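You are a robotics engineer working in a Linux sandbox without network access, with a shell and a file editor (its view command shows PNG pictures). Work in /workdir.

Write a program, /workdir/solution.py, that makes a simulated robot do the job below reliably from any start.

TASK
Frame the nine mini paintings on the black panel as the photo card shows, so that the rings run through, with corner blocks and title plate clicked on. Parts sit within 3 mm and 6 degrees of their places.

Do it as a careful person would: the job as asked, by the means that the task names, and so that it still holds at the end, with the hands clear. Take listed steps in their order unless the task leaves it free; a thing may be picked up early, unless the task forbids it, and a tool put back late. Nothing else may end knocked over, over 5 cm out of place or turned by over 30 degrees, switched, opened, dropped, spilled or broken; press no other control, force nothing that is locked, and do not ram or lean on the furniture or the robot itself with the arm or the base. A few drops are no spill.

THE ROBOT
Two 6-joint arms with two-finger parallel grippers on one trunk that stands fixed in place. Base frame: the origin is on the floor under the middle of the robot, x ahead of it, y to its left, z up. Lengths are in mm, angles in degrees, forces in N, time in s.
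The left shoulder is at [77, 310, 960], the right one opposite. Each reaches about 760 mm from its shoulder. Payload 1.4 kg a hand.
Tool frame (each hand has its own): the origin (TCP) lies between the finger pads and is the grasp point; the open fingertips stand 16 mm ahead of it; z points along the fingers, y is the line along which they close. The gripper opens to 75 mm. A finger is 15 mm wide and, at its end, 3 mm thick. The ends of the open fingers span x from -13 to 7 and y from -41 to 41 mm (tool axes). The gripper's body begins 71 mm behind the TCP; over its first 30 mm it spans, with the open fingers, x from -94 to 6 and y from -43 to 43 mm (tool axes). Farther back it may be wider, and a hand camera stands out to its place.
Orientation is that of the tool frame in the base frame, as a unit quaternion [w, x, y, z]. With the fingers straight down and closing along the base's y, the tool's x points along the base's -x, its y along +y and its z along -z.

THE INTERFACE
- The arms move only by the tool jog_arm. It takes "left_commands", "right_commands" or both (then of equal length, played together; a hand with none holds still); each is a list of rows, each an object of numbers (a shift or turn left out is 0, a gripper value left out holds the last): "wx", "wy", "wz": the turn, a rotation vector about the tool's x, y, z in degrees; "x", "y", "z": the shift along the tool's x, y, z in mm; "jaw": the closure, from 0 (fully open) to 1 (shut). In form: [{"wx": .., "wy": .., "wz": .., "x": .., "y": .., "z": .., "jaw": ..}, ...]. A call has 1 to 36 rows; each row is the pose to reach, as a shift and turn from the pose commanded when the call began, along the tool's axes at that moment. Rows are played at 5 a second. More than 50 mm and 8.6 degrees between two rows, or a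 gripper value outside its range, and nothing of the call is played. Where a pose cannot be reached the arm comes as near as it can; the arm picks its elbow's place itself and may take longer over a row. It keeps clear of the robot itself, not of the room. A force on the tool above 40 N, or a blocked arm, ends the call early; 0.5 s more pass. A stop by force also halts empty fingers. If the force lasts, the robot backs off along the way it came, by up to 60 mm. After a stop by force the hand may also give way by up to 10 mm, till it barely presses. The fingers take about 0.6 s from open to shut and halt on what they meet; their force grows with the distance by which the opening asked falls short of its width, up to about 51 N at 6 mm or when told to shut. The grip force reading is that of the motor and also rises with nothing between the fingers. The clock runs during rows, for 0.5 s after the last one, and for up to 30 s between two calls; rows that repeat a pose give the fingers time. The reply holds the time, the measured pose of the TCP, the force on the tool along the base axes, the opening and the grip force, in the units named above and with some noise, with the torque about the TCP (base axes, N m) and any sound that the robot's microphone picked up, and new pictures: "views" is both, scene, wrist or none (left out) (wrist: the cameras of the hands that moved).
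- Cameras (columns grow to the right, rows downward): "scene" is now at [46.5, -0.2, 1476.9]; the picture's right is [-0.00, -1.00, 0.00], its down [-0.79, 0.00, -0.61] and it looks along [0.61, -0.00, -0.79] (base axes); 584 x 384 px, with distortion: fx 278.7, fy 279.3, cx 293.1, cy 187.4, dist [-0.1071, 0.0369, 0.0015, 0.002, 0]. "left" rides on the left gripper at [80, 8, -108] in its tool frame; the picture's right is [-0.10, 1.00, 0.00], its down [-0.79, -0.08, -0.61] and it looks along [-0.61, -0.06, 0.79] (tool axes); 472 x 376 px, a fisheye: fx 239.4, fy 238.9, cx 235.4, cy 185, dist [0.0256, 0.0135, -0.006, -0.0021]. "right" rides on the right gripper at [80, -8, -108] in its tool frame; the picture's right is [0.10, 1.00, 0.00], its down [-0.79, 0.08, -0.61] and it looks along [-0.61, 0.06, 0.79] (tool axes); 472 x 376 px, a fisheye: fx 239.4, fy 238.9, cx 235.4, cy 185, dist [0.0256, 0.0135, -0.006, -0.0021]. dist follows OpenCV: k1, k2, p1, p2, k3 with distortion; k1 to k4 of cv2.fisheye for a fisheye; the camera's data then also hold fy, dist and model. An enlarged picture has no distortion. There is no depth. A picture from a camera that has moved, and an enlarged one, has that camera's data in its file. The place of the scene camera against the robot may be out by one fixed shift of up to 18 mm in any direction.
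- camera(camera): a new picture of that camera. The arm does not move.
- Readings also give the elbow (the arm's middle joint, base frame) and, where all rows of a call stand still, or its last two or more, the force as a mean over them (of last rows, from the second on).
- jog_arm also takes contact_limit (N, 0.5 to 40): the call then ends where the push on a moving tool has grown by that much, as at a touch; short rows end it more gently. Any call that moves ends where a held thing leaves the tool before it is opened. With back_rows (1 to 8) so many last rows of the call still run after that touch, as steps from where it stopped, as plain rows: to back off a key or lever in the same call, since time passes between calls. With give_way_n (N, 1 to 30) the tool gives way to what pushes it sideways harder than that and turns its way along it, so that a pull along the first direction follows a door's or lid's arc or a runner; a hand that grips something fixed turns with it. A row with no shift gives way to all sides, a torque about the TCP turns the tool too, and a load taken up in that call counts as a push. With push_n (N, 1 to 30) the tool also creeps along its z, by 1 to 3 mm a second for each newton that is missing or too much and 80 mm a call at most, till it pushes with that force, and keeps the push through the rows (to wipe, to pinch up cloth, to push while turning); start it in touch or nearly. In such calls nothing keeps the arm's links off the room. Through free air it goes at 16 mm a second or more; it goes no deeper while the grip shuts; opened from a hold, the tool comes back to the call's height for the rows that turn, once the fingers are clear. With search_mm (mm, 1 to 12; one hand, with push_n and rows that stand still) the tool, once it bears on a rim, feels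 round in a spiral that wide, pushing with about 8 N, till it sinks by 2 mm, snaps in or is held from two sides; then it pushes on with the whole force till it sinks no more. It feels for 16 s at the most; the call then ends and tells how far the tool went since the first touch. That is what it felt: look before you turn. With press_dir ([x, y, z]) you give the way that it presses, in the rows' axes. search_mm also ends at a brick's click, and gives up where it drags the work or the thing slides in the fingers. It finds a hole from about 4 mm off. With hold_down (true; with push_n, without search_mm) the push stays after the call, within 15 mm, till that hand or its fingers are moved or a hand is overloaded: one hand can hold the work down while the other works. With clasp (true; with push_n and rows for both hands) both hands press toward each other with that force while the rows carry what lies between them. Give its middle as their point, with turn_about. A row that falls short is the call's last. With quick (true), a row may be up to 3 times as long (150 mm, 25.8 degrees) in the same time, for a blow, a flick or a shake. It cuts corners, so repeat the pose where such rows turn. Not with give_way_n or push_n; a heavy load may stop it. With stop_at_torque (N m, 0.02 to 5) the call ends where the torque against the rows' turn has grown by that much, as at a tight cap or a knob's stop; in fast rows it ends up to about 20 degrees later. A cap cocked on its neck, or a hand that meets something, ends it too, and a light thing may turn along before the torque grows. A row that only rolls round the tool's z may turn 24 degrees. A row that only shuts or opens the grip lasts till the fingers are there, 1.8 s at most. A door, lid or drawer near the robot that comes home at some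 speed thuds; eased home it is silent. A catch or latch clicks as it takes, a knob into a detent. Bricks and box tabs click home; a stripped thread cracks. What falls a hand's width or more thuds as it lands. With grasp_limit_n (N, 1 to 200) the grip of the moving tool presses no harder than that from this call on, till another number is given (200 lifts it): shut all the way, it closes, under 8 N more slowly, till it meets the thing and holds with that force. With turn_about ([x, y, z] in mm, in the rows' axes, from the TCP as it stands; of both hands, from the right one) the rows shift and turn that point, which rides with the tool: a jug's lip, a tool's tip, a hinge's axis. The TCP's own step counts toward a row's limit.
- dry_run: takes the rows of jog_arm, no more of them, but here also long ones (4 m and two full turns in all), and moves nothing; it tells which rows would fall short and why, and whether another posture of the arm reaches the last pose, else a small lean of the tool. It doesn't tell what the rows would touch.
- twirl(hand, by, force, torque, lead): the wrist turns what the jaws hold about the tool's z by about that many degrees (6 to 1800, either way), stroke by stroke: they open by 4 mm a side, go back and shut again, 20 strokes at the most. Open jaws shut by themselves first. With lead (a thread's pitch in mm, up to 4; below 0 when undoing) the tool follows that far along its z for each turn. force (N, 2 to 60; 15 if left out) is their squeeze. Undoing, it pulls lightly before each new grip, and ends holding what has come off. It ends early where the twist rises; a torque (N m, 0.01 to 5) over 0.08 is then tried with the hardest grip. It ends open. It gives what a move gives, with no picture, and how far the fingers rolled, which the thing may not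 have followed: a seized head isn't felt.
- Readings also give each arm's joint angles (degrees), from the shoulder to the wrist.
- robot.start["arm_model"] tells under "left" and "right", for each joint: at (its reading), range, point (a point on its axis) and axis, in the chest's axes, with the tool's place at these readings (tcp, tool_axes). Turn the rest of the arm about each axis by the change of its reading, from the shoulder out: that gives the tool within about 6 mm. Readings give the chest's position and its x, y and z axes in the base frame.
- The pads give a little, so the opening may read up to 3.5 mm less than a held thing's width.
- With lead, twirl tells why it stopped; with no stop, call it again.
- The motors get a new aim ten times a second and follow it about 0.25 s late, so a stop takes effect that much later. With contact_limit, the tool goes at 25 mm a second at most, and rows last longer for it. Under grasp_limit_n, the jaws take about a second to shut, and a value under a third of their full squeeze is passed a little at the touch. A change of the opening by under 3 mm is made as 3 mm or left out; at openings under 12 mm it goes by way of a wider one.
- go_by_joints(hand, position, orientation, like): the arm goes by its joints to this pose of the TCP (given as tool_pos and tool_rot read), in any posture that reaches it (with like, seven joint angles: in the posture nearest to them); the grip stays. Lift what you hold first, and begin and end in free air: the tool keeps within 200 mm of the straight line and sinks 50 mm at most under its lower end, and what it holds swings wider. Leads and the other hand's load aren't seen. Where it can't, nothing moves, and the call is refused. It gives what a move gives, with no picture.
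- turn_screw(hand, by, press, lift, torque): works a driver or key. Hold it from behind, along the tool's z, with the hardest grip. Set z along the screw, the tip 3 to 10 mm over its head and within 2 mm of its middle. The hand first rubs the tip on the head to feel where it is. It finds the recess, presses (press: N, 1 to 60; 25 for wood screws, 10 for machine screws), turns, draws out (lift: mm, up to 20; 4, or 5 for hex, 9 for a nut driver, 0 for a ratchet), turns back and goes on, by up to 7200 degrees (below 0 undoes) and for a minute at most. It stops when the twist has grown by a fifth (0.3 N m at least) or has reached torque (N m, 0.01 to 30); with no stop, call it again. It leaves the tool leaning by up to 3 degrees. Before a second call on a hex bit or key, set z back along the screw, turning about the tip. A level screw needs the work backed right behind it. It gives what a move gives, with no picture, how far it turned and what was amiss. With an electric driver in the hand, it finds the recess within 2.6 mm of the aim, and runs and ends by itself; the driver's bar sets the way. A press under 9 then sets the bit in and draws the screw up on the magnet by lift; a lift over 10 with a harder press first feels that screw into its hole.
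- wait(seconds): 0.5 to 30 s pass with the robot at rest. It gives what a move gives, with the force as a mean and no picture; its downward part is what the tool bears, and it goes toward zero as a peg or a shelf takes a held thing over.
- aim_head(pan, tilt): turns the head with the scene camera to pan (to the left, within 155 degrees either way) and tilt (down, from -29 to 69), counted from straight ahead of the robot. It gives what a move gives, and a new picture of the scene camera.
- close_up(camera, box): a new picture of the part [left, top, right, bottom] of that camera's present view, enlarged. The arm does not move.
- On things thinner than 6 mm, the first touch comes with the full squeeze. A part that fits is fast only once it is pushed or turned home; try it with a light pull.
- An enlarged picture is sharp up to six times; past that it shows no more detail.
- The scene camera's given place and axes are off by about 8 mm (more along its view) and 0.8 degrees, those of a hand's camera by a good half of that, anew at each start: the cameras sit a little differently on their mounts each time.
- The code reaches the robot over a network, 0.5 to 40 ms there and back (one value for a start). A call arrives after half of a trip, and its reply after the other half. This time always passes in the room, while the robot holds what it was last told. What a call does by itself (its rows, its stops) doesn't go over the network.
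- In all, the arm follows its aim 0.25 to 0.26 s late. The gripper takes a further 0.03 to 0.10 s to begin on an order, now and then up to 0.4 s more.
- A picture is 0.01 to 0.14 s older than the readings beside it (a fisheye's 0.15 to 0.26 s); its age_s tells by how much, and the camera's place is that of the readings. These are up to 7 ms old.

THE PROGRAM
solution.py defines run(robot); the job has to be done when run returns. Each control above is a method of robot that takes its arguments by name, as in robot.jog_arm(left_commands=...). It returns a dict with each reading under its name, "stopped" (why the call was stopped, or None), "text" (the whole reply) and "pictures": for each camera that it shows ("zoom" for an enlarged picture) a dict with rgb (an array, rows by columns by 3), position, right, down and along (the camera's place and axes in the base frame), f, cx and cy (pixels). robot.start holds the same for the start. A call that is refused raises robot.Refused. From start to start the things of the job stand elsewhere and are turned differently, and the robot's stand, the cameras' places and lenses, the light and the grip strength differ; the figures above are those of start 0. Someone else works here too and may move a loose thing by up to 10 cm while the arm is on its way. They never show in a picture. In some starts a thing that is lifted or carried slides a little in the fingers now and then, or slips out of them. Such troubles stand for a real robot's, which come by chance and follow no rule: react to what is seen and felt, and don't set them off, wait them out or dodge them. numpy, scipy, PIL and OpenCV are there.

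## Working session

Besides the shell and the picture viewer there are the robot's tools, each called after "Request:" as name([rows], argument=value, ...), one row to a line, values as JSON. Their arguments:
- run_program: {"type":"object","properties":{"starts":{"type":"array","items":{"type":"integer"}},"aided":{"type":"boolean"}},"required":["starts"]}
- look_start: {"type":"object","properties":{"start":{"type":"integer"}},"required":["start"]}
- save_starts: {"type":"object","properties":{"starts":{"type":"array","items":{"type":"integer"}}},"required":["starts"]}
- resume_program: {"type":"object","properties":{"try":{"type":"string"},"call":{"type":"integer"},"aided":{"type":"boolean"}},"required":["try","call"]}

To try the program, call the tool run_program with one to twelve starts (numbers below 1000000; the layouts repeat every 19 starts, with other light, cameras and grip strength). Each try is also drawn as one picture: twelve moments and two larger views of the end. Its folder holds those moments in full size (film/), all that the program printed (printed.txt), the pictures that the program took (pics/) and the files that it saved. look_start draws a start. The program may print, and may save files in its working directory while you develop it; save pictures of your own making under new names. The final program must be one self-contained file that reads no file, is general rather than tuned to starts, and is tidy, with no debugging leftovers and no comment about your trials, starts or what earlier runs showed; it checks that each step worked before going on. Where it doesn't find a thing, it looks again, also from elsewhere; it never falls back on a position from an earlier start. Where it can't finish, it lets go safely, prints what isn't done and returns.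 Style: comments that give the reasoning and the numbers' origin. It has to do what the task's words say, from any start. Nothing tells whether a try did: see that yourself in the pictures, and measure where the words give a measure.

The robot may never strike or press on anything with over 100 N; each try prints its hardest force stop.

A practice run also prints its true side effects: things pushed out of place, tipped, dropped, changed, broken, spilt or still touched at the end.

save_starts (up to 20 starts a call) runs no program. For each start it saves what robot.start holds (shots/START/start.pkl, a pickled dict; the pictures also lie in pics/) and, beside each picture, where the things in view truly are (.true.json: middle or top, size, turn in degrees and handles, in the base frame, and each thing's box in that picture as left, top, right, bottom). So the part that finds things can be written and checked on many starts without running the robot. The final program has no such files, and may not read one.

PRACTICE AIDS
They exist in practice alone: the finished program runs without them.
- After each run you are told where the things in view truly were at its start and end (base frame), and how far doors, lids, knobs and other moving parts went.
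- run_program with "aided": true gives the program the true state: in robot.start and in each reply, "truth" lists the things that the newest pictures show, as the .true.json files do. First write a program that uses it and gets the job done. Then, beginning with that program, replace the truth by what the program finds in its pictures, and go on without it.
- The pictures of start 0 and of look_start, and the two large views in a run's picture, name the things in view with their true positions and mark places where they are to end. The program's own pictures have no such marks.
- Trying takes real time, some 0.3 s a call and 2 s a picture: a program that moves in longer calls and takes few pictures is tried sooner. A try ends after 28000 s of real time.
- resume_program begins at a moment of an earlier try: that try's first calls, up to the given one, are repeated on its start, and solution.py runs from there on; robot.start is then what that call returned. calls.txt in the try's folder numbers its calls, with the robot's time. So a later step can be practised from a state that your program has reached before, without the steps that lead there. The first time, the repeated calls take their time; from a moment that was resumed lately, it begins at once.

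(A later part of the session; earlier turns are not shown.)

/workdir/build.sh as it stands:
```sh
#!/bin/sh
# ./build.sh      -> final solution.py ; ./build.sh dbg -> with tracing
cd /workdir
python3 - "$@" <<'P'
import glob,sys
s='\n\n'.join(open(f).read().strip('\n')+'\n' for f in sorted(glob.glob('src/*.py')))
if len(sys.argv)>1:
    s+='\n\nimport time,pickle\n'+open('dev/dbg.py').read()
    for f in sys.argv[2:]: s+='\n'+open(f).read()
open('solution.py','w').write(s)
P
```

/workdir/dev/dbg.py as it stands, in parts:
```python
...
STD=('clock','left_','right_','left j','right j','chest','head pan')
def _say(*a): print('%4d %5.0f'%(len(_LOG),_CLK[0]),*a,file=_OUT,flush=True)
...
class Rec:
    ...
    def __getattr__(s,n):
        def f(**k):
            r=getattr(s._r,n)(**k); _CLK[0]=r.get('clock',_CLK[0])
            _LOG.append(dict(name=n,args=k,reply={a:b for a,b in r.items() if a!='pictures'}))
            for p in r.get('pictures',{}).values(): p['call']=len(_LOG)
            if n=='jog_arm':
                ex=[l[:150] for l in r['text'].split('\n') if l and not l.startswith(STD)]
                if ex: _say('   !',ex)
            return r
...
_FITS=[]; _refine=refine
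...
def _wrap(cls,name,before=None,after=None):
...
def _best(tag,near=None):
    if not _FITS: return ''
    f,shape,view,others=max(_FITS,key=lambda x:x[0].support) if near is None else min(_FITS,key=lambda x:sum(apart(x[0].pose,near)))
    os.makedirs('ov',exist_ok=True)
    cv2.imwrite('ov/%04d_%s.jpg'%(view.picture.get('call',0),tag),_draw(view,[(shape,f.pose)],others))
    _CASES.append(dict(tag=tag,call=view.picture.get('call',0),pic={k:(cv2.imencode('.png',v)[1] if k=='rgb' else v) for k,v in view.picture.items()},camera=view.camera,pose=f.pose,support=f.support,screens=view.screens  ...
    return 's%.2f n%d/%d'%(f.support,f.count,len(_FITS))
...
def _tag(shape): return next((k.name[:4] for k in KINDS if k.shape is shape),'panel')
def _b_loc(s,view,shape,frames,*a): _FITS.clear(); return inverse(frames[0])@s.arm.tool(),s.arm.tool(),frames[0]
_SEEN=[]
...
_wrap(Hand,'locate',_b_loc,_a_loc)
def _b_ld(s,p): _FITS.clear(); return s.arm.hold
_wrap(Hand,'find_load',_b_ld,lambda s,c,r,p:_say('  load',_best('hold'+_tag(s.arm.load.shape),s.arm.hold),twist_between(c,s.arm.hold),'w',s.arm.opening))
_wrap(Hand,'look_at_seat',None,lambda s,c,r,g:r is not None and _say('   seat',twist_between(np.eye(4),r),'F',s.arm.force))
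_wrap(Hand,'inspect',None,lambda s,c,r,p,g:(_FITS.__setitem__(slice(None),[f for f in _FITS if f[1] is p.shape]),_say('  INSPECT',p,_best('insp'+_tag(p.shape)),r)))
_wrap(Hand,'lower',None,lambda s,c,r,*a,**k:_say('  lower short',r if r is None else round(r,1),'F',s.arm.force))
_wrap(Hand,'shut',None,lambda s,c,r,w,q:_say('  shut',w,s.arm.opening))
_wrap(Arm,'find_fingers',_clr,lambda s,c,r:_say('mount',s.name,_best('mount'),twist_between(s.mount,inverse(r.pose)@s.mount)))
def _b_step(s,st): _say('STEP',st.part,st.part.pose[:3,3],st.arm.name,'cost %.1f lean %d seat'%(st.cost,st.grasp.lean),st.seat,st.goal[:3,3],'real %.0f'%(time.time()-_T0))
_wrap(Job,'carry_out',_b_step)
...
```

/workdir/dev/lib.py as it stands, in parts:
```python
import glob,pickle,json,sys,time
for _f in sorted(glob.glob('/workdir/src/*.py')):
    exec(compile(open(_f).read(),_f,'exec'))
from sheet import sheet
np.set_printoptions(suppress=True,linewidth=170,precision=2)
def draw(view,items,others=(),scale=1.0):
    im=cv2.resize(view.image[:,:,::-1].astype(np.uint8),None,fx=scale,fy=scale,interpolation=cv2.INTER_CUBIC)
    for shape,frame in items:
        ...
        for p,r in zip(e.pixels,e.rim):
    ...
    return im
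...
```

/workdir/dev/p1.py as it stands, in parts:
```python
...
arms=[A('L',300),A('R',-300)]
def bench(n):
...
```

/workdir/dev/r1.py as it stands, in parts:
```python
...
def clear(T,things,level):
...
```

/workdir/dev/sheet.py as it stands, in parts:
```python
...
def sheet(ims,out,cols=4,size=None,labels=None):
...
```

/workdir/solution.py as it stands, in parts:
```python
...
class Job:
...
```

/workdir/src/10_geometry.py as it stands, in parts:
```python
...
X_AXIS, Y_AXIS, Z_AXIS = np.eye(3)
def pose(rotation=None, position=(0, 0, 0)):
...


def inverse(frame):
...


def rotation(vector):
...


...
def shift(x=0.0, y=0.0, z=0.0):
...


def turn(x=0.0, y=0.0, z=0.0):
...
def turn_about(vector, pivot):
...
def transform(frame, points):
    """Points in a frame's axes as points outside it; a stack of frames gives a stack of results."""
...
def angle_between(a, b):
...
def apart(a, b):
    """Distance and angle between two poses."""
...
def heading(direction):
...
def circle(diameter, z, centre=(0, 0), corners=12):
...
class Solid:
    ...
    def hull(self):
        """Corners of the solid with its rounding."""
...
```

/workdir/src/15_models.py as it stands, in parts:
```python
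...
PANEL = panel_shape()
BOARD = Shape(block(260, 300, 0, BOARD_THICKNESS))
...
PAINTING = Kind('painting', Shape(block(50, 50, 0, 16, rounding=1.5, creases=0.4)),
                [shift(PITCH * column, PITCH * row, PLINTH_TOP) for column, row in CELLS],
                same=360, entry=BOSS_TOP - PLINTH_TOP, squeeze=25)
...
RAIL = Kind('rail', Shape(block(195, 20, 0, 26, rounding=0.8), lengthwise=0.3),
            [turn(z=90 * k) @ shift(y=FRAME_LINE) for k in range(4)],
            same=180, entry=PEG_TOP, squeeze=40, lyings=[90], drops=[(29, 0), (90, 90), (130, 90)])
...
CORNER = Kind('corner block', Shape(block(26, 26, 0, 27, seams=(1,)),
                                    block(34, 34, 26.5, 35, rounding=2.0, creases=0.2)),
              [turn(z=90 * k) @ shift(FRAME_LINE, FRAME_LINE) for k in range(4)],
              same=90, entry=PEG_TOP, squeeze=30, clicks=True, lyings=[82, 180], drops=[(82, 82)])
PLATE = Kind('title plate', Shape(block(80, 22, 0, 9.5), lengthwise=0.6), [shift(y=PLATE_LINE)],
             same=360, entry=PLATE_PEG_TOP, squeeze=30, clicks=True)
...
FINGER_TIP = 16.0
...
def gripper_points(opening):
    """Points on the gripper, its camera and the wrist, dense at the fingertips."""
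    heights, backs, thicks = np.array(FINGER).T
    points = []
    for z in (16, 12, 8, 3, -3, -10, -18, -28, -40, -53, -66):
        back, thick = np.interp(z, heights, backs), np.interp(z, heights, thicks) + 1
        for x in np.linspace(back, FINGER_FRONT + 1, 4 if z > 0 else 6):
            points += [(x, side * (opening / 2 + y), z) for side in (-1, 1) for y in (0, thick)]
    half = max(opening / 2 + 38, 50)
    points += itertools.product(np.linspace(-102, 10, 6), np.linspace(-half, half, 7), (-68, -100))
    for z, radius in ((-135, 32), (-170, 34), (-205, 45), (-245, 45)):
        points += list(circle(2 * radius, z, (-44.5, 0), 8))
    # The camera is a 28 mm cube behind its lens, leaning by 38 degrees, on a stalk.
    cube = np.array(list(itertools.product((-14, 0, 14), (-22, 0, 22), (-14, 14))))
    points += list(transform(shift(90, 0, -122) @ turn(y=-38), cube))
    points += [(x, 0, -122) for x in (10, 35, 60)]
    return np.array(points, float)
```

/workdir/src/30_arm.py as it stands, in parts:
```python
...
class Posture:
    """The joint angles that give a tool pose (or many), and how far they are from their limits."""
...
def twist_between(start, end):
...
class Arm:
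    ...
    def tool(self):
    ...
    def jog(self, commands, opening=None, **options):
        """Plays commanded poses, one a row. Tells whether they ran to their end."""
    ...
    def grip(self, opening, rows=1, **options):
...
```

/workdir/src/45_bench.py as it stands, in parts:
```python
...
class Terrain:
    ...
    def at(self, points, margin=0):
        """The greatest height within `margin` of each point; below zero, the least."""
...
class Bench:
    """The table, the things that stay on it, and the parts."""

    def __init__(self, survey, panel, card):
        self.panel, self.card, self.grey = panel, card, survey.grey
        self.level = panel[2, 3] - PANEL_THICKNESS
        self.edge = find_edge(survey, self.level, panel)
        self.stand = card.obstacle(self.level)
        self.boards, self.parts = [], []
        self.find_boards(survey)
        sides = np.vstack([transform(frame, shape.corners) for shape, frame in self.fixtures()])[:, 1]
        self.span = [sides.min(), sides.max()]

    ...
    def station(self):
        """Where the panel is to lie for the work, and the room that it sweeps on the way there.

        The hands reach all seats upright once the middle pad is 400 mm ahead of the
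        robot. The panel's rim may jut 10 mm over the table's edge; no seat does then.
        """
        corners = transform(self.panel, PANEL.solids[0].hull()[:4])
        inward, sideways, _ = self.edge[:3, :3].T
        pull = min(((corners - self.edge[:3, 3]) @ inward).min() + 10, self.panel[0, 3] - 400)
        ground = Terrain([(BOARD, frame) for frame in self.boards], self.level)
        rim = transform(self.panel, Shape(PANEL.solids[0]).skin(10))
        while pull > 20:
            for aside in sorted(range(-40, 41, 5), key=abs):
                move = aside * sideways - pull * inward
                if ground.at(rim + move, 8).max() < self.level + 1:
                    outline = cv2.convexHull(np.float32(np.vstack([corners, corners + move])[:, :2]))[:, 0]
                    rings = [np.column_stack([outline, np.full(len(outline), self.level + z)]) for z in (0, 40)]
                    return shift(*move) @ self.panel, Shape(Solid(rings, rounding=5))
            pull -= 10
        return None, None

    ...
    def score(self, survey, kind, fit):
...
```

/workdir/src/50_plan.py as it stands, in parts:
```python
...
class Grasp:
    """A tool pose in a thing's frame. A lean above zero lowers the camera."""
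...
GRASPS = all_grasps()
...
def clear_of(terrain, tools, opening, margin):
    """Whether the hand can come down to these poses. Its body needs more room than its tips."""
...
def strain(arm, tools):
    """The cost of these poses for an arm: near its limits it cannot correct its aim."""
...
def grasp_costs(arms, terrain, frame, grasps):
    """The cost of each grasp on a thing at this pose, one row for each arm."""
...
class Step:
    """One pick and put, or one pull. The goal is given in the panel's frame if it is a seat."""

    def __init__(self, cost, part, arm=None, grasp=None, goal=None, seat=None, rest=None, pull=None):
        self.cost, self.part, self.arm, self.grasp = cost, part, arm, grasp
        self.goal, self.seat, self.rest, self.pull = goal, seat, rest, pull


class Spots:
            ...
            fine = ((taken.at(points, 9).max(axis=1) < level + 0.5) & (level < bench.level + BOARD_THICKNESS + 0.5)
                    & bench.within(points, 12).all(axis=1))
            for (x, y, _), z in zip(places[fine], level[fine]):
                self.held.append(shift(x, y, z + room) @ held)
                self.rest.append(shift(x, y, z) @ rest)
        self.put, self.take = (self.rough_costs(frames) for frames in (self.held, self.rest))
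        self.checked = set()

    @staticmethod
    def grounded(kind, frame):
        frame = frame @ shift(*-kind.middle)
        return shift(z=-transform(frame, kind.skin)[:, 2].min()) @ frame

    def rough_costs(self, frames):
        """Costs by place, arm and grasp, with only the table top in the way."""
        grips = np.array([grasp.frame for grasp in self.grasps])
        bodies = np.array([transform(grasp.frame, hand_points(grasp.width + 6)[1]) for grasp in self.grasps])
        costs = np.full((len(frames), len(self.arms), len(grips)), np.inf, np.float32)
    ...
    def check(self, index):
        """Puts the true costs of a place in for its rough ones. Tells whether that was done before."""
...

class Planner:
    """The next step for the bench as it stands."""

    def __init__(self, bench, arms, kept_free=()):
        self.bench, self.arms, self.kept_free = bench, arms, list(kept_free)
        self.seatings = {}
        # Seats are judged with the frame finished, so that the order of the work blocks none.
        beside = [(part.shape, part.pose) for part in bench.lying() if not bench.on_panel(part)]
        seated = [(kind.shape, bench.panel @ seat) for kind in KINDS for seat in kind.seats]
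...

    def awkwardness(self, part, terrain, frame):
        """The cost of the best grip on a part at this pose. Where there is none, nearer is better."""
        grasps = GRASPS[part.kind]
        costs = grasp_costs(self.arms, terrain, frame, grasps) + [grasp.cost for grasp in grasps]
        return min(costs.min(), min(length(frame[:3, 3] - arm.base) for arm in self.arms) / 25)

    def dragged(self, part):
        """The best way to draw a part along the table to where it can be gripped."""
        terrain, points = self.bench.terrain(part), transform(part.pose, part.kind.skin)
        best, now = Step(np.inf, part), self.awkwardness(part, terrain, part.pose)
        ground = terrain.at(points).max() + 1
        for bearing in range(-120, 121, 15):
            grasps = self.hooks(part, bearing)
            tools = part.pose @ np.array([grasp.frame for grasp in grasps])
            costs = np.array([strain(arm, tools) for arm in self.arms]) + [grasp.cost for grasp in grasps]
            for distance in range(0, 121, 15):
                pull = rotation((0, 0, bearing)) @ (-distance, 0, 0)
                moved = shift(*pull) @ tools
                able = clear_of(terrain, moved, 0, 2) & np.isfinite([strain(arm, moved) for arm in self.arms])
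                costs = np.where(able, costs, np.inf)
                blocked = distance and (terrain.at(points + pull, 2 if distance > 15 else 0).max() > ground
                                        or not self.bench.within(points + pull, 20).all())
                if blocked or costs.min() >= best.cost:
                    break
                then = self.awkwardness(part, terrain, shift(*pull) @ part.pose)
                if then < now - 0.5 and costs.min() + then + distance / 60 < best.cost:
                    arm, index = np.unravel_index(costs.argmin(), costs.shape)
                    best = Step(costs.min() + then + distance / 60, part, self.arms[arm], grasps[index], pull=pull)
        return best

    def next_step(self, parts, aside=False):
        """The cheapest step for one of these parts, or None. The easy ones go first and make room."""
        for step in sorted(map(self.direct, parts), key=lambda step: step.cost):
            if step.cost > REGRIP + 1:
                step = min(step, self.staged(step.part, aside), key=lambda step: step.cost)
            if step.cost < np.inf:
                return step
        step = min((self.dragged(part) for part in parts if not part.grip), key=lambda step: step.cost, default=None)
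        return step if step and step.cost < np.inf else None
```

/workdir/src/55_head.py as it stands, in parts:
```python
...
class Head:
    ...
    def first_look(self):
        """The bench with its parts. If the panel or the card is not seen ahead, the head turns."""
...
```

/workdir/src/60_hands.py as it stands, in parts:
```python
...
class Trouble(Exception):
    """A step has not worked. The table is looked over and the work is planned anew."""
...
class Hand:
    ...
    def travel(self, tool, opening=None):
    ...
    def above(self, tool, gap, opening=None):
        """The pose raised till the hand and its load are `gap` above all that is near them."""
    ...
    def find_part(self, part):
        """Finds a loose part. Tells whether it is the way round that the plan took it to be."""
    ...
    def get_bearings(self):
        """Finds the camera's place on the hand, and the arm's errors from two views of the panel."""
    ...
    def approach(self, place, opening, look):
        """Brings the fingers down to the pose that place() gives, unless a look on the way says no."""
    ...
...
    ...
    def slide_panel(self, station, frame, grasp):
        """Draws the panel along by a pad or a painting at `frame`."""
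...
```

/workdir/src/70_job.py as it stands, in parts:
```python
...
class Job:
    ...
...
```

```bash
        The wrist gives way by some 5 degrees for each N m, so the tips are set as
        nearly under it as the arm's reach allows.
        """
        arm, snaps = self.arm, self.arm.snaps

        def tools(height):
            return shift(*transform(part.pose, 2 * part.kind.middle) + height * Z_AXIS) @ PRESSES

        posture, tips = Posture(arm.base, tools(0)), tools(0)[:, :3] @ (0, 0, FINGER_TIP, 1)
        levers = (np.linalg.norm((tips - posture.wrist)[:, :2], axis=1)
                  + np.abs(np.linalg.norm((tips - arm.base)[:, :2], axis=1) - SHOULDER_OFFSET - posture.radius))
        costs = strain(arm, tools(0)) + levers / 30 + angles_to(tools(0), arm.tool()) / 120
        best = (costs + 100 * ~clear_of(self.bench.terrain(), tools(5), 0, 3)).argmin()
        self.travel(tools(16)[best], 0)
        self.find_panel(self.picture_of_seat(part.kind, part.pose, part.pose))
        for force in (26, 30):  # push fits are said to take up to about 25 N
            self.move(tools(7)[best])
            arm.push_down(force, 8)
            part.clicked = arm.snaps > snaps
            arm.move(shift(z=16) @ arm.tool())
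            if part.clicked:
                return
        arm.move(tools(30)[best], opening=50)
        self.sits(part)

    # Drawing things along the table.

    def drag(self, part, grasp, pull):
        """Draws a part along by its far top edge. Sent 10 mm too low, the leaning hand presses with about 3 N."""
        arm = self.arm
        if self.approach(lambda: part.pose @ grasp.frame, 0, lambda: self.find_part(part)):
            pressed = shift(z=-10) @ arm.command
            went = arm.jog(arm.line(arm.command, pressed, 5) + arm.line(pressed, shift(*pull) @ pressed, 6))
            arm.jog(arm.line(arm.command, shift(z=30) @ arm.reading, 8))
            part.pose = shift(*pull) @ part.pose
            self.check(went)

    def slide_panel(self, station, frame, grasp):
        """Draws the panel along by a pad or a painting at `frame`."""
        arm, bench = self.arm, self.bench

        def look():
            self.find_panel(self.picture_of(transform(bench.panel @ frame, rectangle(150, 150, 0))))
            return True

        self.approach(lambda: bench.panel @ frame @ grasp.frame, grasp.width + 12, look)
        self.shut(grasp.width, 40)
        hold = inverse(arm.tool()) @ bench.panel
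        end = arm.as_read(station @ inverse(hold))
        try:
            # The panel takes about 9 N, under which the soft wrist trails by 45 mm and 10
            # degrees. So the command is moved on by what is missing, and up or down so as not to press.
            for target in arm.line(arm.reading, end, 15) + [end] * 4:
                missing = twist_between(arm.reading, target)
                missing[2] = np.clip(arm.force[2] / 4, -3, 3)
                if length(missing[:2]) > 3:
                    self.check(arm.jog(arm.line(arm.command, nudged(arm.command, missing), 6)))
                if apart(arm.command, arm.reading)[0] > 90:
                    raise Trouble('the panel does not slide')
        finally:
            arm.jog(arm.line(arm.command, arm.reading, 10))
            moved = arm.tool() @ hold
            bench.move_panel(shift(*moved[:2, 3], bench.panel[2, 3]) @ turn(z=heading(moved[:3, 0])))
            self.release()
E
cat > src/70_job.py <<'E'
# ----------------------------------------------------------------------------
# The job.
# ----------------------------------------------------------------------------

class Job:
    MOST_STEPS = 75         # the 18 parts take up to 30; the rest is for what goes wrong
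    MOST_SLIDES = 6
    PANS = (0, 20, -20)     # where the head looks while something is missing

    def __init__(self, robot):
        self.robot, self.head = robot, Head(robot)
        self.hands = [Hand(robot, name) for name in ('left', 'right')]
        self.arms = [hand.arm for hand in self.hands]
        self.bench, self.active, self.stale, self.slides = None, self.hands[0], False, 0

    def hand_of(self, arm):
        """That arm's hand, with the other out of its way."""
        self.park(arm)
        self.active = self.hands[self.arms.index(arm)]
        return self.active

    def park(self, but=None):
        for hand in self.hands:
            if hand.arm is not but and not hand.parked:
                self.active = hand
                hand.park()

    def look_over(self, pan=0):
        for hand in self.hands:
            hand.check_load()
        self.park()
        self.bench.review(self.head.survey(self.bench.level, pan))
        self.stale = False

    def carry_out(self, step):
        hand, part = self.hand_of(step.arm), step.part
        if step.pull is not None:
            self.stale = True
            hand.drag(part, step.grasp, step.pull)
        elif part.grip or hand.pick(part, step.grasp):
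            if step.seat is None:
                hand.set_down(step.goal, step.rest)
                self.stale = apart(step.goal, step.rest)[1] > 1  # where it has tipped to is not sure
            else:
                hand.seat(step.seat, step.goal)

    def revisit(self, part):
        """Takes a hand to a seated part that is in doubt."""
        costs, _, frame = min(Planner(self.bench, self.arms).seating(part.kind, part.seat), key=lambda way: way[0].min())
        part.home = costs.min() == np.inf
        if not part.home:
            arm, index = np.unravel_index(costs.argmin(), costs.shape)
            hand, grasp = self.hand_of(self.arms[arm]), GRASPS[part.kind][index]
            hand.travel(hand.above(self.bench.panel @ frame @ grasp.frame, 14, grasp.width + 15), grasp.width + 15)
            hand.confirm(part)

    def slide_panel(self, station):
        """By the pad nearest to a line through the panel's middle, so that it does not swing."""
        bench, terrain = self.bench, self.bench.terrain()
        way, best = unit((station - bench.panel)[:3, 3]), (np.inf,)
        self.slides, self.stale = self.slides + 1, True
        for cell, seat in enumerate(PAINTING.seats):
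            if any(part.cell == cell and part.seat is not None for part in bench.parts):
                grasps = [grasp for grasp in GRASPS[PAINTING] if grasp.cost == 0]
            else:
                grasps = [Grasp(turn(z=yaw) @ pinch(-3, 4, -6.5, lean), 41.4, lean) for yaw in range(0, 360, 90)
                          for lean in LEANS]
            lever = transform(bench.panel, seat[:3, 3] + (0, 16, 0)) - bench.panel[:3, 3]
            costs = (grasp_costs(self.arms, terrain, bench.panel @ seat, grasps)
                     + [strain(arm, station @ seat @ np.array([grasp.frame for grasp in grasps])) for arm in self.arms]
                     + abs(np.cross(lever, way)[2]) / 15 - (lever @ way) / 100)
            arm, index = np.unravel_index(costs.argmin(), costs.shape)
            best = min(best, (costs.min(), self.arms[arm], seat, grasps[index]), key=lambda item: item[0])
        if best[0] < np.inf:
            self.hand_of(best[1]).slide_panel(station, *best[2:])

    def advance(self):
        """Does the next thing that needs doing. Tells whether there was one."""
        bench = self.bench
        for hand in self.hands:
            if not hand.ready:
                self.hand_of(hand.arm).get_bearings()
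                return True
        station, sweep = bench.station() if self.slides < self.MOST_SLIDES else (None, None)
        planner = Planner(bench, self.arms, [(sweep, np.eye(4))] if sweep else [])
        held = [part for part in bench.parts if part.grip]
        step = planner.next_step(held or bench.strays(), aside=True)
        if not step and not held:
            for part in bench.parts:
                if part.seat is not None and not part.home:
                    self.revisit(part)
                    return True
            if sweep:
                in_the_way = [part for part in bench.loose() if not bench.on_panel(part)
                              and sweep.distance(transform(part.pose, part.kind.skin)).min() < 2]
                if not in_the_way:
                    self.slide_panel(station)
                    return True
                step = planner.next_step(in_the_way, aside=True)
            step = step or planner.next_step([part for part in bench.loose() if bench.open_seats(part)])
        if step:
            self.carry_out(step)
        return bool(step)

    def undone(self):
        notes = []
        for kind in KINDS:
            home = [part for part in self.bench.parts if part.kind is kind and part.home]
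            if len(home) < len(kind.seats):
                notes.append(f'{len(kind.seats) - len(home)} x {kind.name} not in place')
            notes += [f'no click heard from a {part}' for part in home if kind.clicks and not part.clicked]
        return notes

    def work(self):
        """Works till a fresh look from the head shows nothing more to do."""
        idle = 0
        for _ in range(self.MOST_STEPS):
            try:
                if self.stale or idle:
                    self.look_over(self.PANS[max(idle - 1, 0)])
                idle = 0 if self.advance() else idle + 1
            except (Trouble, self.robot.Refused) as trouble:
                print(f'Looking again: {trouble}')
                self.active.arm.note_failure()
                self.stale, idle = True, 0
            if idle > len(self.PANS) or (idle > 1 and not self.undone()):
                break

    def clear_hands(self):
        """Puts back what is still held, and parks."""
        for hand in self.hands:
            try:
                hand.check_load()
                if hand.arm.load:
                    self.hand_of(hand.arm).set_down(hand.arm.load.pose, hand.arm.load.pose)
            except (Trouble, self.robot.Refused):
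                hand.release()
            with contextlib.suppress(Trouble, self.robot.Refused):
                hand.park()

    def run(self):
        self.clear_hands()
        self.bench = self.head.first_look()
        if self.bench is None:
            print('Not done: the panel or the photo card is nowhere to be seen.')
            return
        for hand in self.hands:
            hand.bench = self.bench
        try:
            self.work()
        finally:
            self.clear_hands()
        print('Not done: ' + '; '.join(self.undone()) if self.undone() else 'Done: all parts are in place.')


def run(robot):
    Job(robot).run()
E
sed -i 's/^import functools/import contextlib\nimport functools/' src/10_geometry.py
python3 - <<'E'
s=open('/workdir/dev/p1.py').read()
s=s.replace("s.errors=np.zeros(19)","s.errors=np.zeros(19); s.failures=[]")
s=s.replace("    p=s.part; o=","    p=s.part\n    if s.pull is not None:\n        p.pose=B.terrain(p).rest(p.kind,shift(*s.pull)@p.pose); return 'DRAG(%s %s c%.0f l%d to %s by %s)'%(p,s.arm.name,s.cost,s.grasp.lean,p.pose[:3,3].round(),s.pull[:2].round())\n    o=")
open('/workdir/dev/p1.py','w').write(s)
E
cd dev; timeout 560 python3 p1.py 9 10 11 12 14 16 17
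```

```text
9 8s 24 pa6 R1 PULL[ 454. -167.] ra R1 ra R1 co R0 pa1 R1 ra R1 co R0 pa4 R4 pa3 L5 pa7 L5>(400,85,t0) pa7 R1 pa8 L5>(400,85,t0) pa8 R1 pa0 L9>(400,85,t0) pa0 R1 pa5 L5>(400,85,t0) pa5 R1 pa2 L6>(400,85,t0) pa2 R1 ti R7>(365,-510,t0) ti R1 DRAG(rail R c32 l50 to [ 660. -530.  740.] by [-65.  37.]) STUCK [('rail', [660.0, -530.0])]
10 6s 20 pa6 R1 PULL[ 400. -111.] ti R1 pa7 R1 ra R1 ra R1 ra R1 co R0 co R2 pa4 L3 pa5 R3 pa0 L3 pa8 L3 pa1 L6 pa3 L7>(330,155,t0) pa3 L1 pa2 L9>(365,120,t0) pa2 R2 DRAG(rail R c26 l40 to [ 619. -353.  740.] by [-15.   0.]) STUCK [('rail', [619.0, -353.0])]
11 8s 25 pa6 L2 pa0 L4>(365,365,t0) PULL[447. -11.] pa7 L1 pa3 L1 ra R1 ra R1 co R0 pa8 L2 pa0 L2 pa5 L3 ra R4 co R0 ra R8 co R1 pa2 L10>(400,-230,t0) pa2 R2 pa1 L11>(400,-230,t0) pa1 R3 pa4 L6>(400,225,t0) pa4 L2 co R7>(400,190,t0) co L1 DRAG(title plate R c28 l40 to [ 673. -389.  740.] by [-14.   4.]) STUCK [('title plate', [673.0, -389.0])]
12 7s 22 PULL[461.  46.] pa8 L1 pa7 L1 pa4 L1 ra R1 ra R1 co R0 ti R2 pa5 L2 pa1 L3 pa6 L3 pa0 L4 ra R7 co R2 pa2 L11>(400,-265,t0) pa2 R3 ra R12>(435,266,t29) ra L5 co R8>(365,-195,t0) co L4 DRAG(corner block R c10 l65 to [ 680. -247.  740.] by [-85. -85.]) STUCK [('painting 4', [764.0, 279.0]), ('corner block', [680.0, -247.0])]
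14 7s 23 ra L1 pa4 R4 PULL[400. -10.] pa8 L1 pa7 L1 ra R1 co R0 pa3 L1 pa6 L2 pa5 L2 pa1 L2 ra R2 co R0 ra R3 pa2 L4 ti R8>(330,-370,t0) ti R1 co R9>(339,-320,t82) co R5 co R8>(330,225,t0) co L0 DRAG(painting 1 L c6 l55 to [637. 260. 740.] by [-90.   0.]) pa0 L5
16 12s 27 co L4>(365,190,t0) PULL[450.  16.] pa7 L1 pa4 L1 pa8 L1 pa3 L1 ra R1 ra R1 co R0 pa0 L2 pa1 L3 ra R6 co L0 pa6 L9>(400,295,t0) pa6 L1 pa2 L10>(400,295,t0) pa2 L5 pa5 L9>(435,-230,t0) pa5 R1 ti R5>(400,-335,t0) ti R1 ra R25>(435,-300,t0) ra R6 co R1 DRAG(corner block R c8 l65 to [ 688. -356.  740.] by [-87.  23.]) co R9>(365,190,t0) co L1
17 10s 28 PULL[447. 140.] pa8 L1 pa6 L1 pa0 L1 ra L1 pa3 L2 ra R2 pa2 L2 ti R2 pa4 L2 ra R2 co R0 pa1 L14>(400,365,t0) pa1 L1 pa5 L10>(400,365,t0) pa5 L1 co R9>(374,-245,t82) co L5 ra R7>(400,-125,t0) ra L3 co R6>(365,-55,t0) co L0 DRAG(painting 8 L c8 l55 to [679. 358. 740.] by [-72.  19.]) pa7 L10>(400,365,t0) pa7 L1 DRAG(corner block R c10 l65 to [646. -57. 753.] by [-15. -26.]) co R16>(365,-247,t82) co L5
```

```bash
cd /workdir/dev; cat > p2.py <<'E'
from p1 import *
def top(B,s=0.45,mark=()):
    im=np.full((int(760*s),int(1500*s),3),200,np.uint8)
    P=lambda q:np.int32(np.round(np.stack([(750-q[...,1])*s,(900-q[...,0])*s],-1)*8))
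    def poly(shape,F,c):
        for so in shape.solids[:1] if shape is PANEL else shape.solids: cv2.fillConvexPoly(im,cv2.convexHull(P(transform(F,so.hull()))),c,cv2.LINE_AA,3)
    for b in B.boards: poly(BOARD,b,(150,200,230))
    poly(PANEL,B.panel,(40,40,40)); poly(*B.stand,(255,255,255))
    for p in B.parts: poly(p.shape,p.pose,{PAINTING:(200,80,160),RAIL:(40,120,200),CORNER:(30,40,110),PLATE:(0,220,220)}[p.kind])
    for a in arms:
        for r in (600,700): cv2.circle(im,tuple(int(v) for v in P(a.base)),int(r*s*8),(0,120,0),1,cv2.LINE_AA,3)
    return im
if __name__=='__main__':
    ns=[int(a) for a in sys.argv[1:]]
    sheet([top(bench(n)) for n in ns],'/tmp/s.png',2,None,ns)
E
python3 p2.py 9 10 11 12 14 16 17 6
```

```text
(no output)
```

View /tmp/s.png

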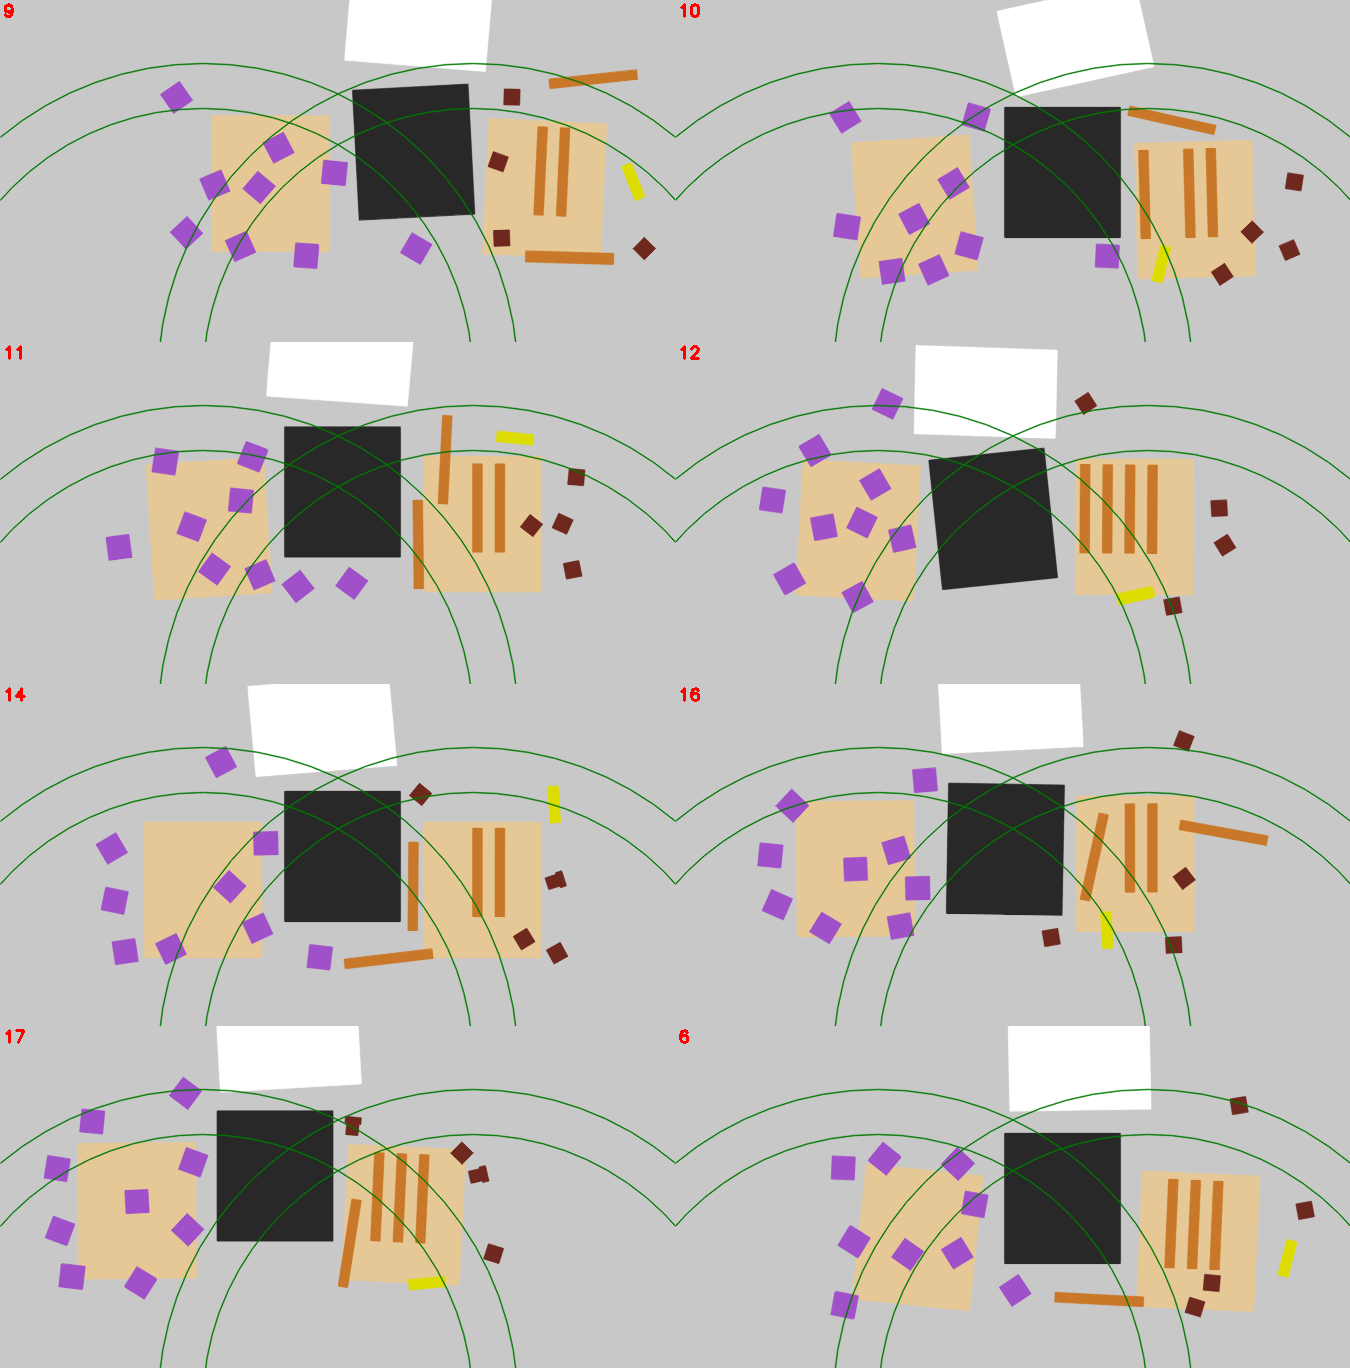

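```bash
cd /workdir; python3 - <<'E'
def sub(f,a,b,n=1):
    s=open(f).read(); assert s.count(a)>=1,(f,a); assert n!=1 or s.count(a)==1,(f,a,s.count(a)); open(f,'w').write(s.replace(a,b))
f='src/50_plan.py'
s=open(f).read()
a=s.index("    @staticmethod\n    def hooks("); b=s.index("    def next_step(")
s=s[:a]+'''    def awkwardness(self, part, terrain, frame):
        """The cost of the best grip on a part at this pose. Where there is none, it grows with the reach that lacks."""
        grasps = GRASPS[part.kind]
        costs = grasp_costs(self.arms, terrain, frame, grasps) + [grasp.cost for grasp in grasps]
        tools = frame @ np.array([grasp.frame for grasp in grasps])
        room = max(Posture(arm.base, tools[tools[:, 2, 2] < -0.75]).room.max() for arm in self.arms)
        return min(costs.min(), 15 + max(3 - room, 0) / 2)

    def nudged(self, part):
        """The best way to move a part along the table to where it can be gripped, or nearer to that."""
        terrain, points = self.bench.terrain(part), transform(part.pose, part.kind.skin)
        best, now = Step(np.inf, part), self.awkwardness(part, terrain, part.pose)
        ground = terrain.at(points).max() + 1
        for nudge in (nudge for bearing in range(-120, 121, 15) for nudge in nudges(part, bearing, terrain)):
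            costs = np.array([strain(arm, nudge.tools) for arm in self.arms])
            for distance in range(0, nudge.longest + 1, 10):
                tools, motion = shift(*nudge.way * distance) @ nudge.tools, nudge.motion(distance)
                able = clear_of(terrain, tools, 0, 1) & np.isfinite([strain(arm, tools) for arm in self.arms])
                costs, moved = np.where(able, costs, np.inf), transform(motion, points)
                if (costs.min() >= best.cost or terrain.at(moved, min(distance // 10, 3)).max() > ground
                        or transform(inverse(self.bench.edge), moved)[:, 0].min() < 20):
                    break
                then = self.awkwardness(part, terrain, motion @ part.pose)
                cost = costs.min() + nudge.cost + then + distance / 60
                if then < now - 1 and cost < best.cost:
                    arm, index = np.unravel_index(costs.argmin(), costs.shape)
                    best = Step(cost, part, self.arms[arm], Grasp(inverse(part.pose) @ nudge.tools[index], 0, 0),
                                rest=motion @ part.pose, push=(nudge.way * distance, nudge.press))
        return best

'''+s[b:]
s=s.replace("self.dragged(part)","self.nudged(part)")
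s=s.replace("one pull.","one nudge.").replace("rest=None, pull=None","rest=None, push=None").replace("self.rest, self.pull = goal, seat, rest, pull","self.rest, self.push = goal, seat, rest, push")
a=s.index("class Planner:")
s=s[:a]+'''class Nudge:
    """A stroke of the shut fingers that moves a part along the table. With a pivot it swings the part."""

    PRESS = 10.0    # sent this much too low, the leaning hand presses with about 3 N

    def __init__(self, tools, way, press, pivot, cost):
        self.tools, self.way, self.press, self.pivot, self.cost = np.array(tools), way, press, pivot, cost
        self.lever = None if pivot is None else np.cross(self.tools[0, :3] @ (0, 0, FINGER_TIP, 1) - pivot, way)[2]
        self.longest = 120 if pivot is None else int(min(120, 0.8 * abs(self.lever)))

    def motion(self, distance):
        if self.pivot is None:
            return shift(*self.way * distance)
        return turn_about((0, 0, math.degrees(distance / self.lever)), self.pivot)


def nudges(part, bearing, terrain):
    """The strokes for fingers that lean along this bearing.

    Rolled a quarter turn, the camera is clear of the table at any lean, and the hand
    reaches 60 mm farther than it can grip. It draws a part by pressing on its far top
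    edge, which also keeps it from toppling, or a flat one by pressing on its top. A long
    part is swung by drawing or pushing one of its ends.
    """
    ahead, aside, _ = rotation((0, 0, bearing)).T
    points, middle = transform(part.pose, part.kind.skin), part.middle()
    across = (points - middle) @ aside
    lengthy = part.kind in (RAIL, PLATE) and np.ptp(across) > 0.8 * part.kind.size[0]
    for share in (0, -0.42, 0.42, -0.25, 0.25) if lengthy else [0]:
        line = share * np.ptp(across)
        under = points[np.abs(across - line) < 8]
        under = under + np.outer(line - (under - middle) @ aside, aside)
        near = under[(under @ ahead).argmin()]
        pivot = points[(across * share).argmin()] if share else None
        hooks, tops, pokes = [], [], []
        for lean, roll in itertools.product(range(20, 66, 5), (-90, 90)):
            axes = turn(z=bearing) @ turn(y=180 - lean)

            def placed(point, thickness, back):
                return shift(*point) @ axes @ shift(-thickness, 0, back - FINGER_TIP) @ turn(z=roll)

            # A finger is 2.9 mm thick at its tip and tapers by 9 degrees, so 4.2 mm at 8 mm behind it.
            if lean >= 40:
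                hooks.append(placed(under[(under @ (axes @ turn(y=-9))[:3, 0]).argmin()], 4.2, 8))
                tops.append(placed((*(near + 14 * ahead)[:2], under[:, 2].max()), 2.9, 0))
            pokes.append(placed((*(near - 10 * ahead)[:2], terrain.at(near) + 2.5), 2.9, 0))
        if abs(share) != 0.25:
            yield Nudge(hooks, -ahead, Nudge.PRESS, pivot, 0)
        if part.kind is PAINTING:
            yield Nudge(tops, -ahead, Nudge.PRESS, pivot, 2)
        if part.kind is not CORNER:
            yield Nudge(pokes, ahead, 0, pivot, 1)


'''+s[a:]
open(f,'w').write(s)
sub('src/70_job.py','step.pull is not None','step.push')
sub('src/70_job.py','hand.drag(part, step.grasp, step.pull)','hand.nudge(part, step.grasp, step.rest, *step.push)')
f='src/60_hands.py'
s=open(f).read()
a=s.index("    def drag("); b=s.index("    def slide_panel(")
s=s[:a]+'''    def nudge(self, part, grasp, rest, stroke, press):
        arm = self.arm
        if self.approach(lambda: part.pose @ grasp.frame, 0, lambda: self.find_part(part)):
            start = shift(z=-press) @ arm.command
            went = arm.jog(arm.line(arm.command, start, 5) + arm.line(start, shift(*stroke) @ start, 6))
            arm.jog(arm.line(arm.command, shift(z=30) @ arm.reading, 8))
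            part.pose = rest
            self.check(went)

'''+s[b:]
s=s.replace("# Drawing things along the table.","# Moving things along the table.")
open(f,'w').write(s)
sub('src/15_models.py',"half = max(opening / 2 + 38, 50)","half = max(opening / 2 + 38, 46)")
sub('src/45_bench.py',".min() + 10, self.panel[0, 3] - 400)",".min() + self.OVERHANG, self.panel[0, 3] - 400)")
sub('src/45_bench.py','''    """The table, the things that stay on it, and the parts."""
''','''    """The table, the things that stay on it, and the parts."""

    OVERHANG = 25
''')
sub('dev/p1.py','''    if s.pull is not None:
        p.pose=B.terrain(p).rest(p.kind,shift(*s.pull)@p.pose); return 'DRAG(%s %s c%.0f l%d to %s by %s)'%(p,s.arm.name,s.cost,s.grasp.lean,p.pose[:3,3].round(),s.pull[:2].round())''','''    if s.push:
        T=p.pose@s.grasp.frame; a=apart(p.pose,s.rest)[1]
        p.pose=B.terrain(p).rest(p.kind,s.rest); return 'NUDGE(%s %s c%.0f l%d at %s by %s press %d turn %d)'%(p,s.arm.name,s.cost,angle_between(T[:3,2],-Z_AXIS),T[:3,3].round(),s.push[0][:2].round(),s.push[1],a)''')
E
cd dev; (timeout 560 python3 p1.py 9 10 11 12 > /tmp/a.txt 2>&1 & timeout 560 python3 p1.py 14 16 17 6 > /tmp/b.txt 2>&1; wait); cat /tmp/a.txt /tmp/b.txt
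```

```text
9 9s 27 pa6 R1 PULL[ 439. -167.] ra R1 ra R1 co R0 pa1 R1 ra R1 co R0 pa4 R4 pa3 L4 pa7 L4 pa8 L5>(400,85,t0) pa8 R1 pa0 L9>(400,85,t0) pa0 R1 pa5 L5>(400,85,t0) pa5 R1 pa2 L6>(400,85,t0) pa2 R1 ti R7>(365,-510,t0) ti R1 NUDGE(rail R c11 l49 at [ 726. -485.  774.] by [-58.  16.] press 10 turn 19) ra R16>(435,-510,t0) ra R1 co R0 co R9>(365,-545,t0) co R1
10 9s 23 pa6 R1 PULL[ 400. -111.] ti R1 pa7 R1 ra R1 ra R1 ra R1 co R0 co R2 pa4 L3 pa5 R3 pa0 L3 pa8 L3 pa1 L6 pa3 L7>(330,155,t0) pa3 L1 pa2 L9>(365,120,t0) pa2 R2 NUDGE(rail R c7 l35 at [ 618. -298.  757.] by [106. -28.] press 0 turn 42) ra R11>(400,-510,t0) ra R1 co R0 co R2
11 8s 27 pa6 L2 pa0 L4>(365,365,t0) PULL[432. -11.] pa7 L1 pa3 L1 pa8 L1 ra R1 ra R1 co R0 pa0 L2 pa5 L3 ra R3 co R0 ra R6 co R0 pa2 L9>(400,-230,t0) pa2 R2 pa1 L10>(400,-230,t0) pa1 R2 pa4 L5>(400,225,t0) pa4 L1 co R7>(400,190,t0) co L0 NUDGE(title plate R c20 l30 at [ 658. -414.  758.] by [40.  0.] press 0 turn 37) NUDGE(title plate R c5 l40 at [ 706. -347.  758.] by [-40.  -0.] press 10 turn 31) ti R9>(365,-370,t0) ti R1
12 7s 25 PULL[446.  46.] pa8 L1 pa7 L1 pa4 L1 ra R1 ra R1 co R0 ti R2 pa5 L2 pa1 L2 pa6 L3 pa0 L4 ra R6 co R1 pa2 L11>(400,-265,t0) pa2 R2 ra R12>(435,266,t29) ra L5 co R6 NUDGE(painting 4 L c7 l44 at [738. 279. 769.] by [-90.  -0.] press 10 turn 0) pa3 L8>(365,260,t0) pa3 L1 NUDGE(corner block R c10 l65 at [ 774. -153.  782.] by [-85. -85.] press 10 turn 0) co R8>(365,260,t0) co L0
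14 7s 23 ra L1 pa4 R4 PULL[400. -10.] pa8 L1 pa7 L1 ra R1 co R0 pa3 L1 pa6 L2 pa5 L2 pa1 L2 ra R2 co R0 ra R3 pa2 L4 ti R8>(330,-370,t0) ti R1 co R9>(339,-320,t82) co R5 co R8>(330,225,t0) co L0 NUDGE(painting 1 L c6 l55 at [755. 260. 764.] by [-90.  -0.] press 10 turn 0) pa0 L5
16 10s 27 co L4>(365,190,t0) PULL[435.  16.] pa4 L1 pa8 L1 pa7 L1 pa3 L1 ra R1 ra R1 co L0 pa0 L2 pa1 L2 ra R5 co R1 pa6 L9>(400,295,t0) pa6 L1 pa2 L8>(400,260,t0) pa2 L4 pa5 L9>(435,-230,t0) pa5 R1 ti R5>(400,-335,t0) ti R1 ra R25>(470,-265,t0) ra R6 co R0 NUDGE(corner block R c8 l65 at [ 787. -383.  782.] by [-87.  23.] press 10 turn 0) co R8>(365,190,t0) co L0
17 11s 27 PULL[432. 140.] pa8 L1 pa6 L1 pa0 L1 pa2 L1 ra L1 ra R1 pa3 L2 ti R2 pa4 L2 ra R2 co R0 ra L6 pa1 L14>(400,365,t0) pa1 L1 pa5 L10>(400,365,t0) pa5 L1 co R9>(374,-245,t82) co L5 co R6>(365,-55,t0) co L0 NUDGE(painting 8 L c7 l40 at [724. 331. 770.] by [-68. -18.] press 10 turn 0) pa7 L10>(400,365,t0) pa7 L1 NUDGE(corner block R c8 l49 at [695. -23. 783.] by [-17. -10.] press 10 turn 0) co R17>(365,-247,t82) co L5
6 9s 23 pa6 R1 ra R1 PULL[ 400. -110.] ti R1 ra R1 ra R1 co R0 ra R1 co R0 pa5 R2 pa0 L3 pa8 L4 co R4 pa7 L5 pa1 L6 pa3 L8>(330,225,t0) pa3 L1 pa4 L6>(365,155,t0) pa4 R2 pa2 L9>(330,155,t0) pa2 R2 co R18>(330,120,t0) co L2
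```

```bash
cd /workdir; python3 - <<'E'
s=open('dev/dbg.py').read()
s=s.replace("def _b_loc(s,view,shape,frames,*a): _FITS.clear(); return inverse(frames[0])@s.arm.tool(),s.arm.tool(),frames[0]","def _b_loc(s,view,shape,frames,*a): _FITS.clear(); return None,s.arm.tool(),frames[0][0]")
s=s.replace("def _b_ld(s,p):","def _b_ld(s,p,**k):").replace("lambda s,c,r,p:_say('  load'","lambda s,c,r,p,**k:_say('  load'")
s=s.replace("_say('   seat',twist_between(np.eye(4),r),'F',s.arm.force))","_say('   seat',twist_between(np.eye(4),inverse(s.bench.panel@g)@s.arm.tool()@s.arm.hold),'zmax %.1f'%r[:,2].max()))")
a=s.index("_wrap(Hand,'inspect'"); b=s.index("_wrap(Hand,'lower'")
s=s[:a]+'''def _a_sits(s,c,r,p):
    _FITS[:]=[f for f in _FITS if f[1] is p.shape]
    _say('  SITS',p,r,_best('insp'+_tag(p.shape)),*['%.2f%s'%(f[0].support,twist_between(p.pose,f[0].pose)) for f in _FITS[:3]])
_wrap(Hand,'sits',None,_a_sits)
_wrap(Hand,'press',None,lambda s,c,r,p:_say('  PRESS',p,p.clicked))
_wrap(Hand,'slide_panel',lambda s,st,*a:_say('SLIDE',s.arm.name,s.bench.panel[:3,3],'to',st[:3,3]))
_wrap(Job,'revisit',lambda s,p:_say('REVISIT',p,p.seat))
_wrap(Bench,'identify',None,lambda s,c,r,v,p:r or _say('  identify changed',p))
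_wrap(Bench,'holes_show',None,lambda s,c,r,v,p,f:r and r>-.25 and _say('  holes %.2f'%r))
_HOME=[]
def _a_home(s,c,r,sv,p,fit):
    _HOME.append('%s%d:%.2f/%.1f/%.1f%s'%(p.kind.name[:2],p.seat,s.score(sv,p.kind,fit),*apart(fit.pose,p.pose),'' if r else '!!'))
_wrap(Bench,'seems_home',None,_a_home)
_wrap(Bench,'review',None,lambda s,c,r,sv:(_HOME and _say('  home',*_HOME),_HOME.clear()))
_tinit=Trouble.__init__
def _ti(s,*a): _tinit(s,*a); _say('TROUBLE',*a)
Trouble.__init__=_ti
'''+s[b:]
s=s.replace("'cost %.1f lean %d seat'%(st.cost,st.grasp.lean),st.seat,st.goal[:3,3],","'cost %.1f lean %d seat'%(st.cost,st.grasp.lean),st.seat,st.push or st.goal[:3,3],")
s=s.replace("if n=='jog_arm':\n                ex=[l[:150] for l in r['text'].split('\\n') if l and not l.startswith(STD)]","if n in('jog_arm','wait'):\n                ex=[l[:200] for l in r['text'].split('\\n') if l and not l.startswith(STD)]")
open('dev/dbg.py','w').write(s)
E
cat > dev/x2.py <<'E'
def _run(robot):
    J=Job(robot); J.clear_hands(); B=J.bench=J.head.first_look()
    for h in J.hands: h.bench=B
    h=J.hands[1]; h.get_bearings(); p=[p for p in B.parts if p.kind is PLATE][0]; a=h.arm
    m=p.middle(); az=heading(m-a.base)
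    for yaw,lean in ((0,0),(0,30),(50,25),(90,25),(-50,25),(-90,25),(-90,0),(30,-15)):
        T=shift(*m)@turn(z=az+yaw)@turn(y=180-lean)@shift(z=-30)
        if strain(a,T[None])[0]==np.inf: continue
        h.travel(h.above(T,15),75)
        try: h.find_part(p)
        except Trouble: pass
        r=robot.camera(camera='right')
        t=r.get('truth'); t=t['things'] if isinstance(t,dict) else t
        print([x for x in t if 'plate' in x['name']][:1])
E
./build.sh dbg dev/x2.py
```

```text
(no output)
```

Request:
run_program(starts=[41], aided=true)

```text
start 41: the program ran to its end; ended at 57 s after 48 calls; force stops 0; side effects: none; picture: runs/012_start41/film.png
truly, at the start (base frame, mm): backing panel middle [506.0, -80.0, 754.0], turned -90.0 degrees; mini painting middle [504.0, 136.0, 757.0], turned 15.0 degrees; mini painting middle [344.0, 395.0, 753.0], turned -161.0 degrees; mini painting middle [496.0, 338.0, 757.0], turned -76.0 degrees; mini painting middle [592.0, 111.0, 757.0], turned -37.0 degrees; mini painting middle [359.0, 293.0, 757.0], turned 9.0 degrees; mini painting middle [623.0, 339.0, 754.0], turned 138.0 degrees; mini painting middle [304.0, -64.0, 748.0], turned 140.0 degrees; mini painting middle [380.0, 168.0, 757.0], turned -94.0 degrees; mini painting middle [456.0, 226.0, 757.0], turned 86.0 degrees; frame rail middle [474.0, -256.0, 762.0], turned -2.0 degrees; frame rail middle [532.0, -456.0, 762.0], turned 7.0 degrees; frame rail middle [470.0, -355.0, 762.0], turned -2.0 degrees; frame rail middle [468.0, -405.0, 762.0], turned -2.0 degrees; corner block middle [326.0, -543.0, 757.0], turned -70.0 degrees; corner block middle [508.0, -553.0, 757.0], turned -11.0 degrees
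truly, at the end (base frame, mm): backing panel middle [506.0, -80.0, 754.0], turned -90.0 degrees; mini painting middle [504.0, 136.0, 757.0], turned 15.0 degrees; mini painting middle [344.0, 395.0, 753.0], turned -161.0 degrees; mini painting middle [496.0, 338.0, 757.0], turned -76.0 degrees; mini painting middle [592.0, 111.0, 757.0], turned -37.0 degrees; mini painting middle [359.0, 293.0, 757.0], turned 9.0 degrees; mini painting middle [623.0, 339.0, 754.0], turned 138.0 degrees; mini painting middle [304.0, -64.0, 748.0], turned 140.0 degrees; mini painting middle [380.0, 168.0, 757.0], turned -94.0 degrees; mini painting middle [456.0, 226.0, 757.0], turned 86.0 degrees; frame rail middle [474.0, -256.0, 762.0], turned -2.0 degrees; frame rail middle [532.0, -456.0, 762.0], turned 7.0 degrees; frame rail middle [470.0, -355.0, 762.0], turned -2.0 degrees; frame rail middle [468.0, -405.0, 762.0], turned -2.0 degrees; corner block middle [282.0, -420.0, 766.0], turned 139.0 degrees; corner block middle [670.0, -435.0, 757.0], turned 169.0 degrees
[]
[]
[]
[]
[]
[]
[]
```

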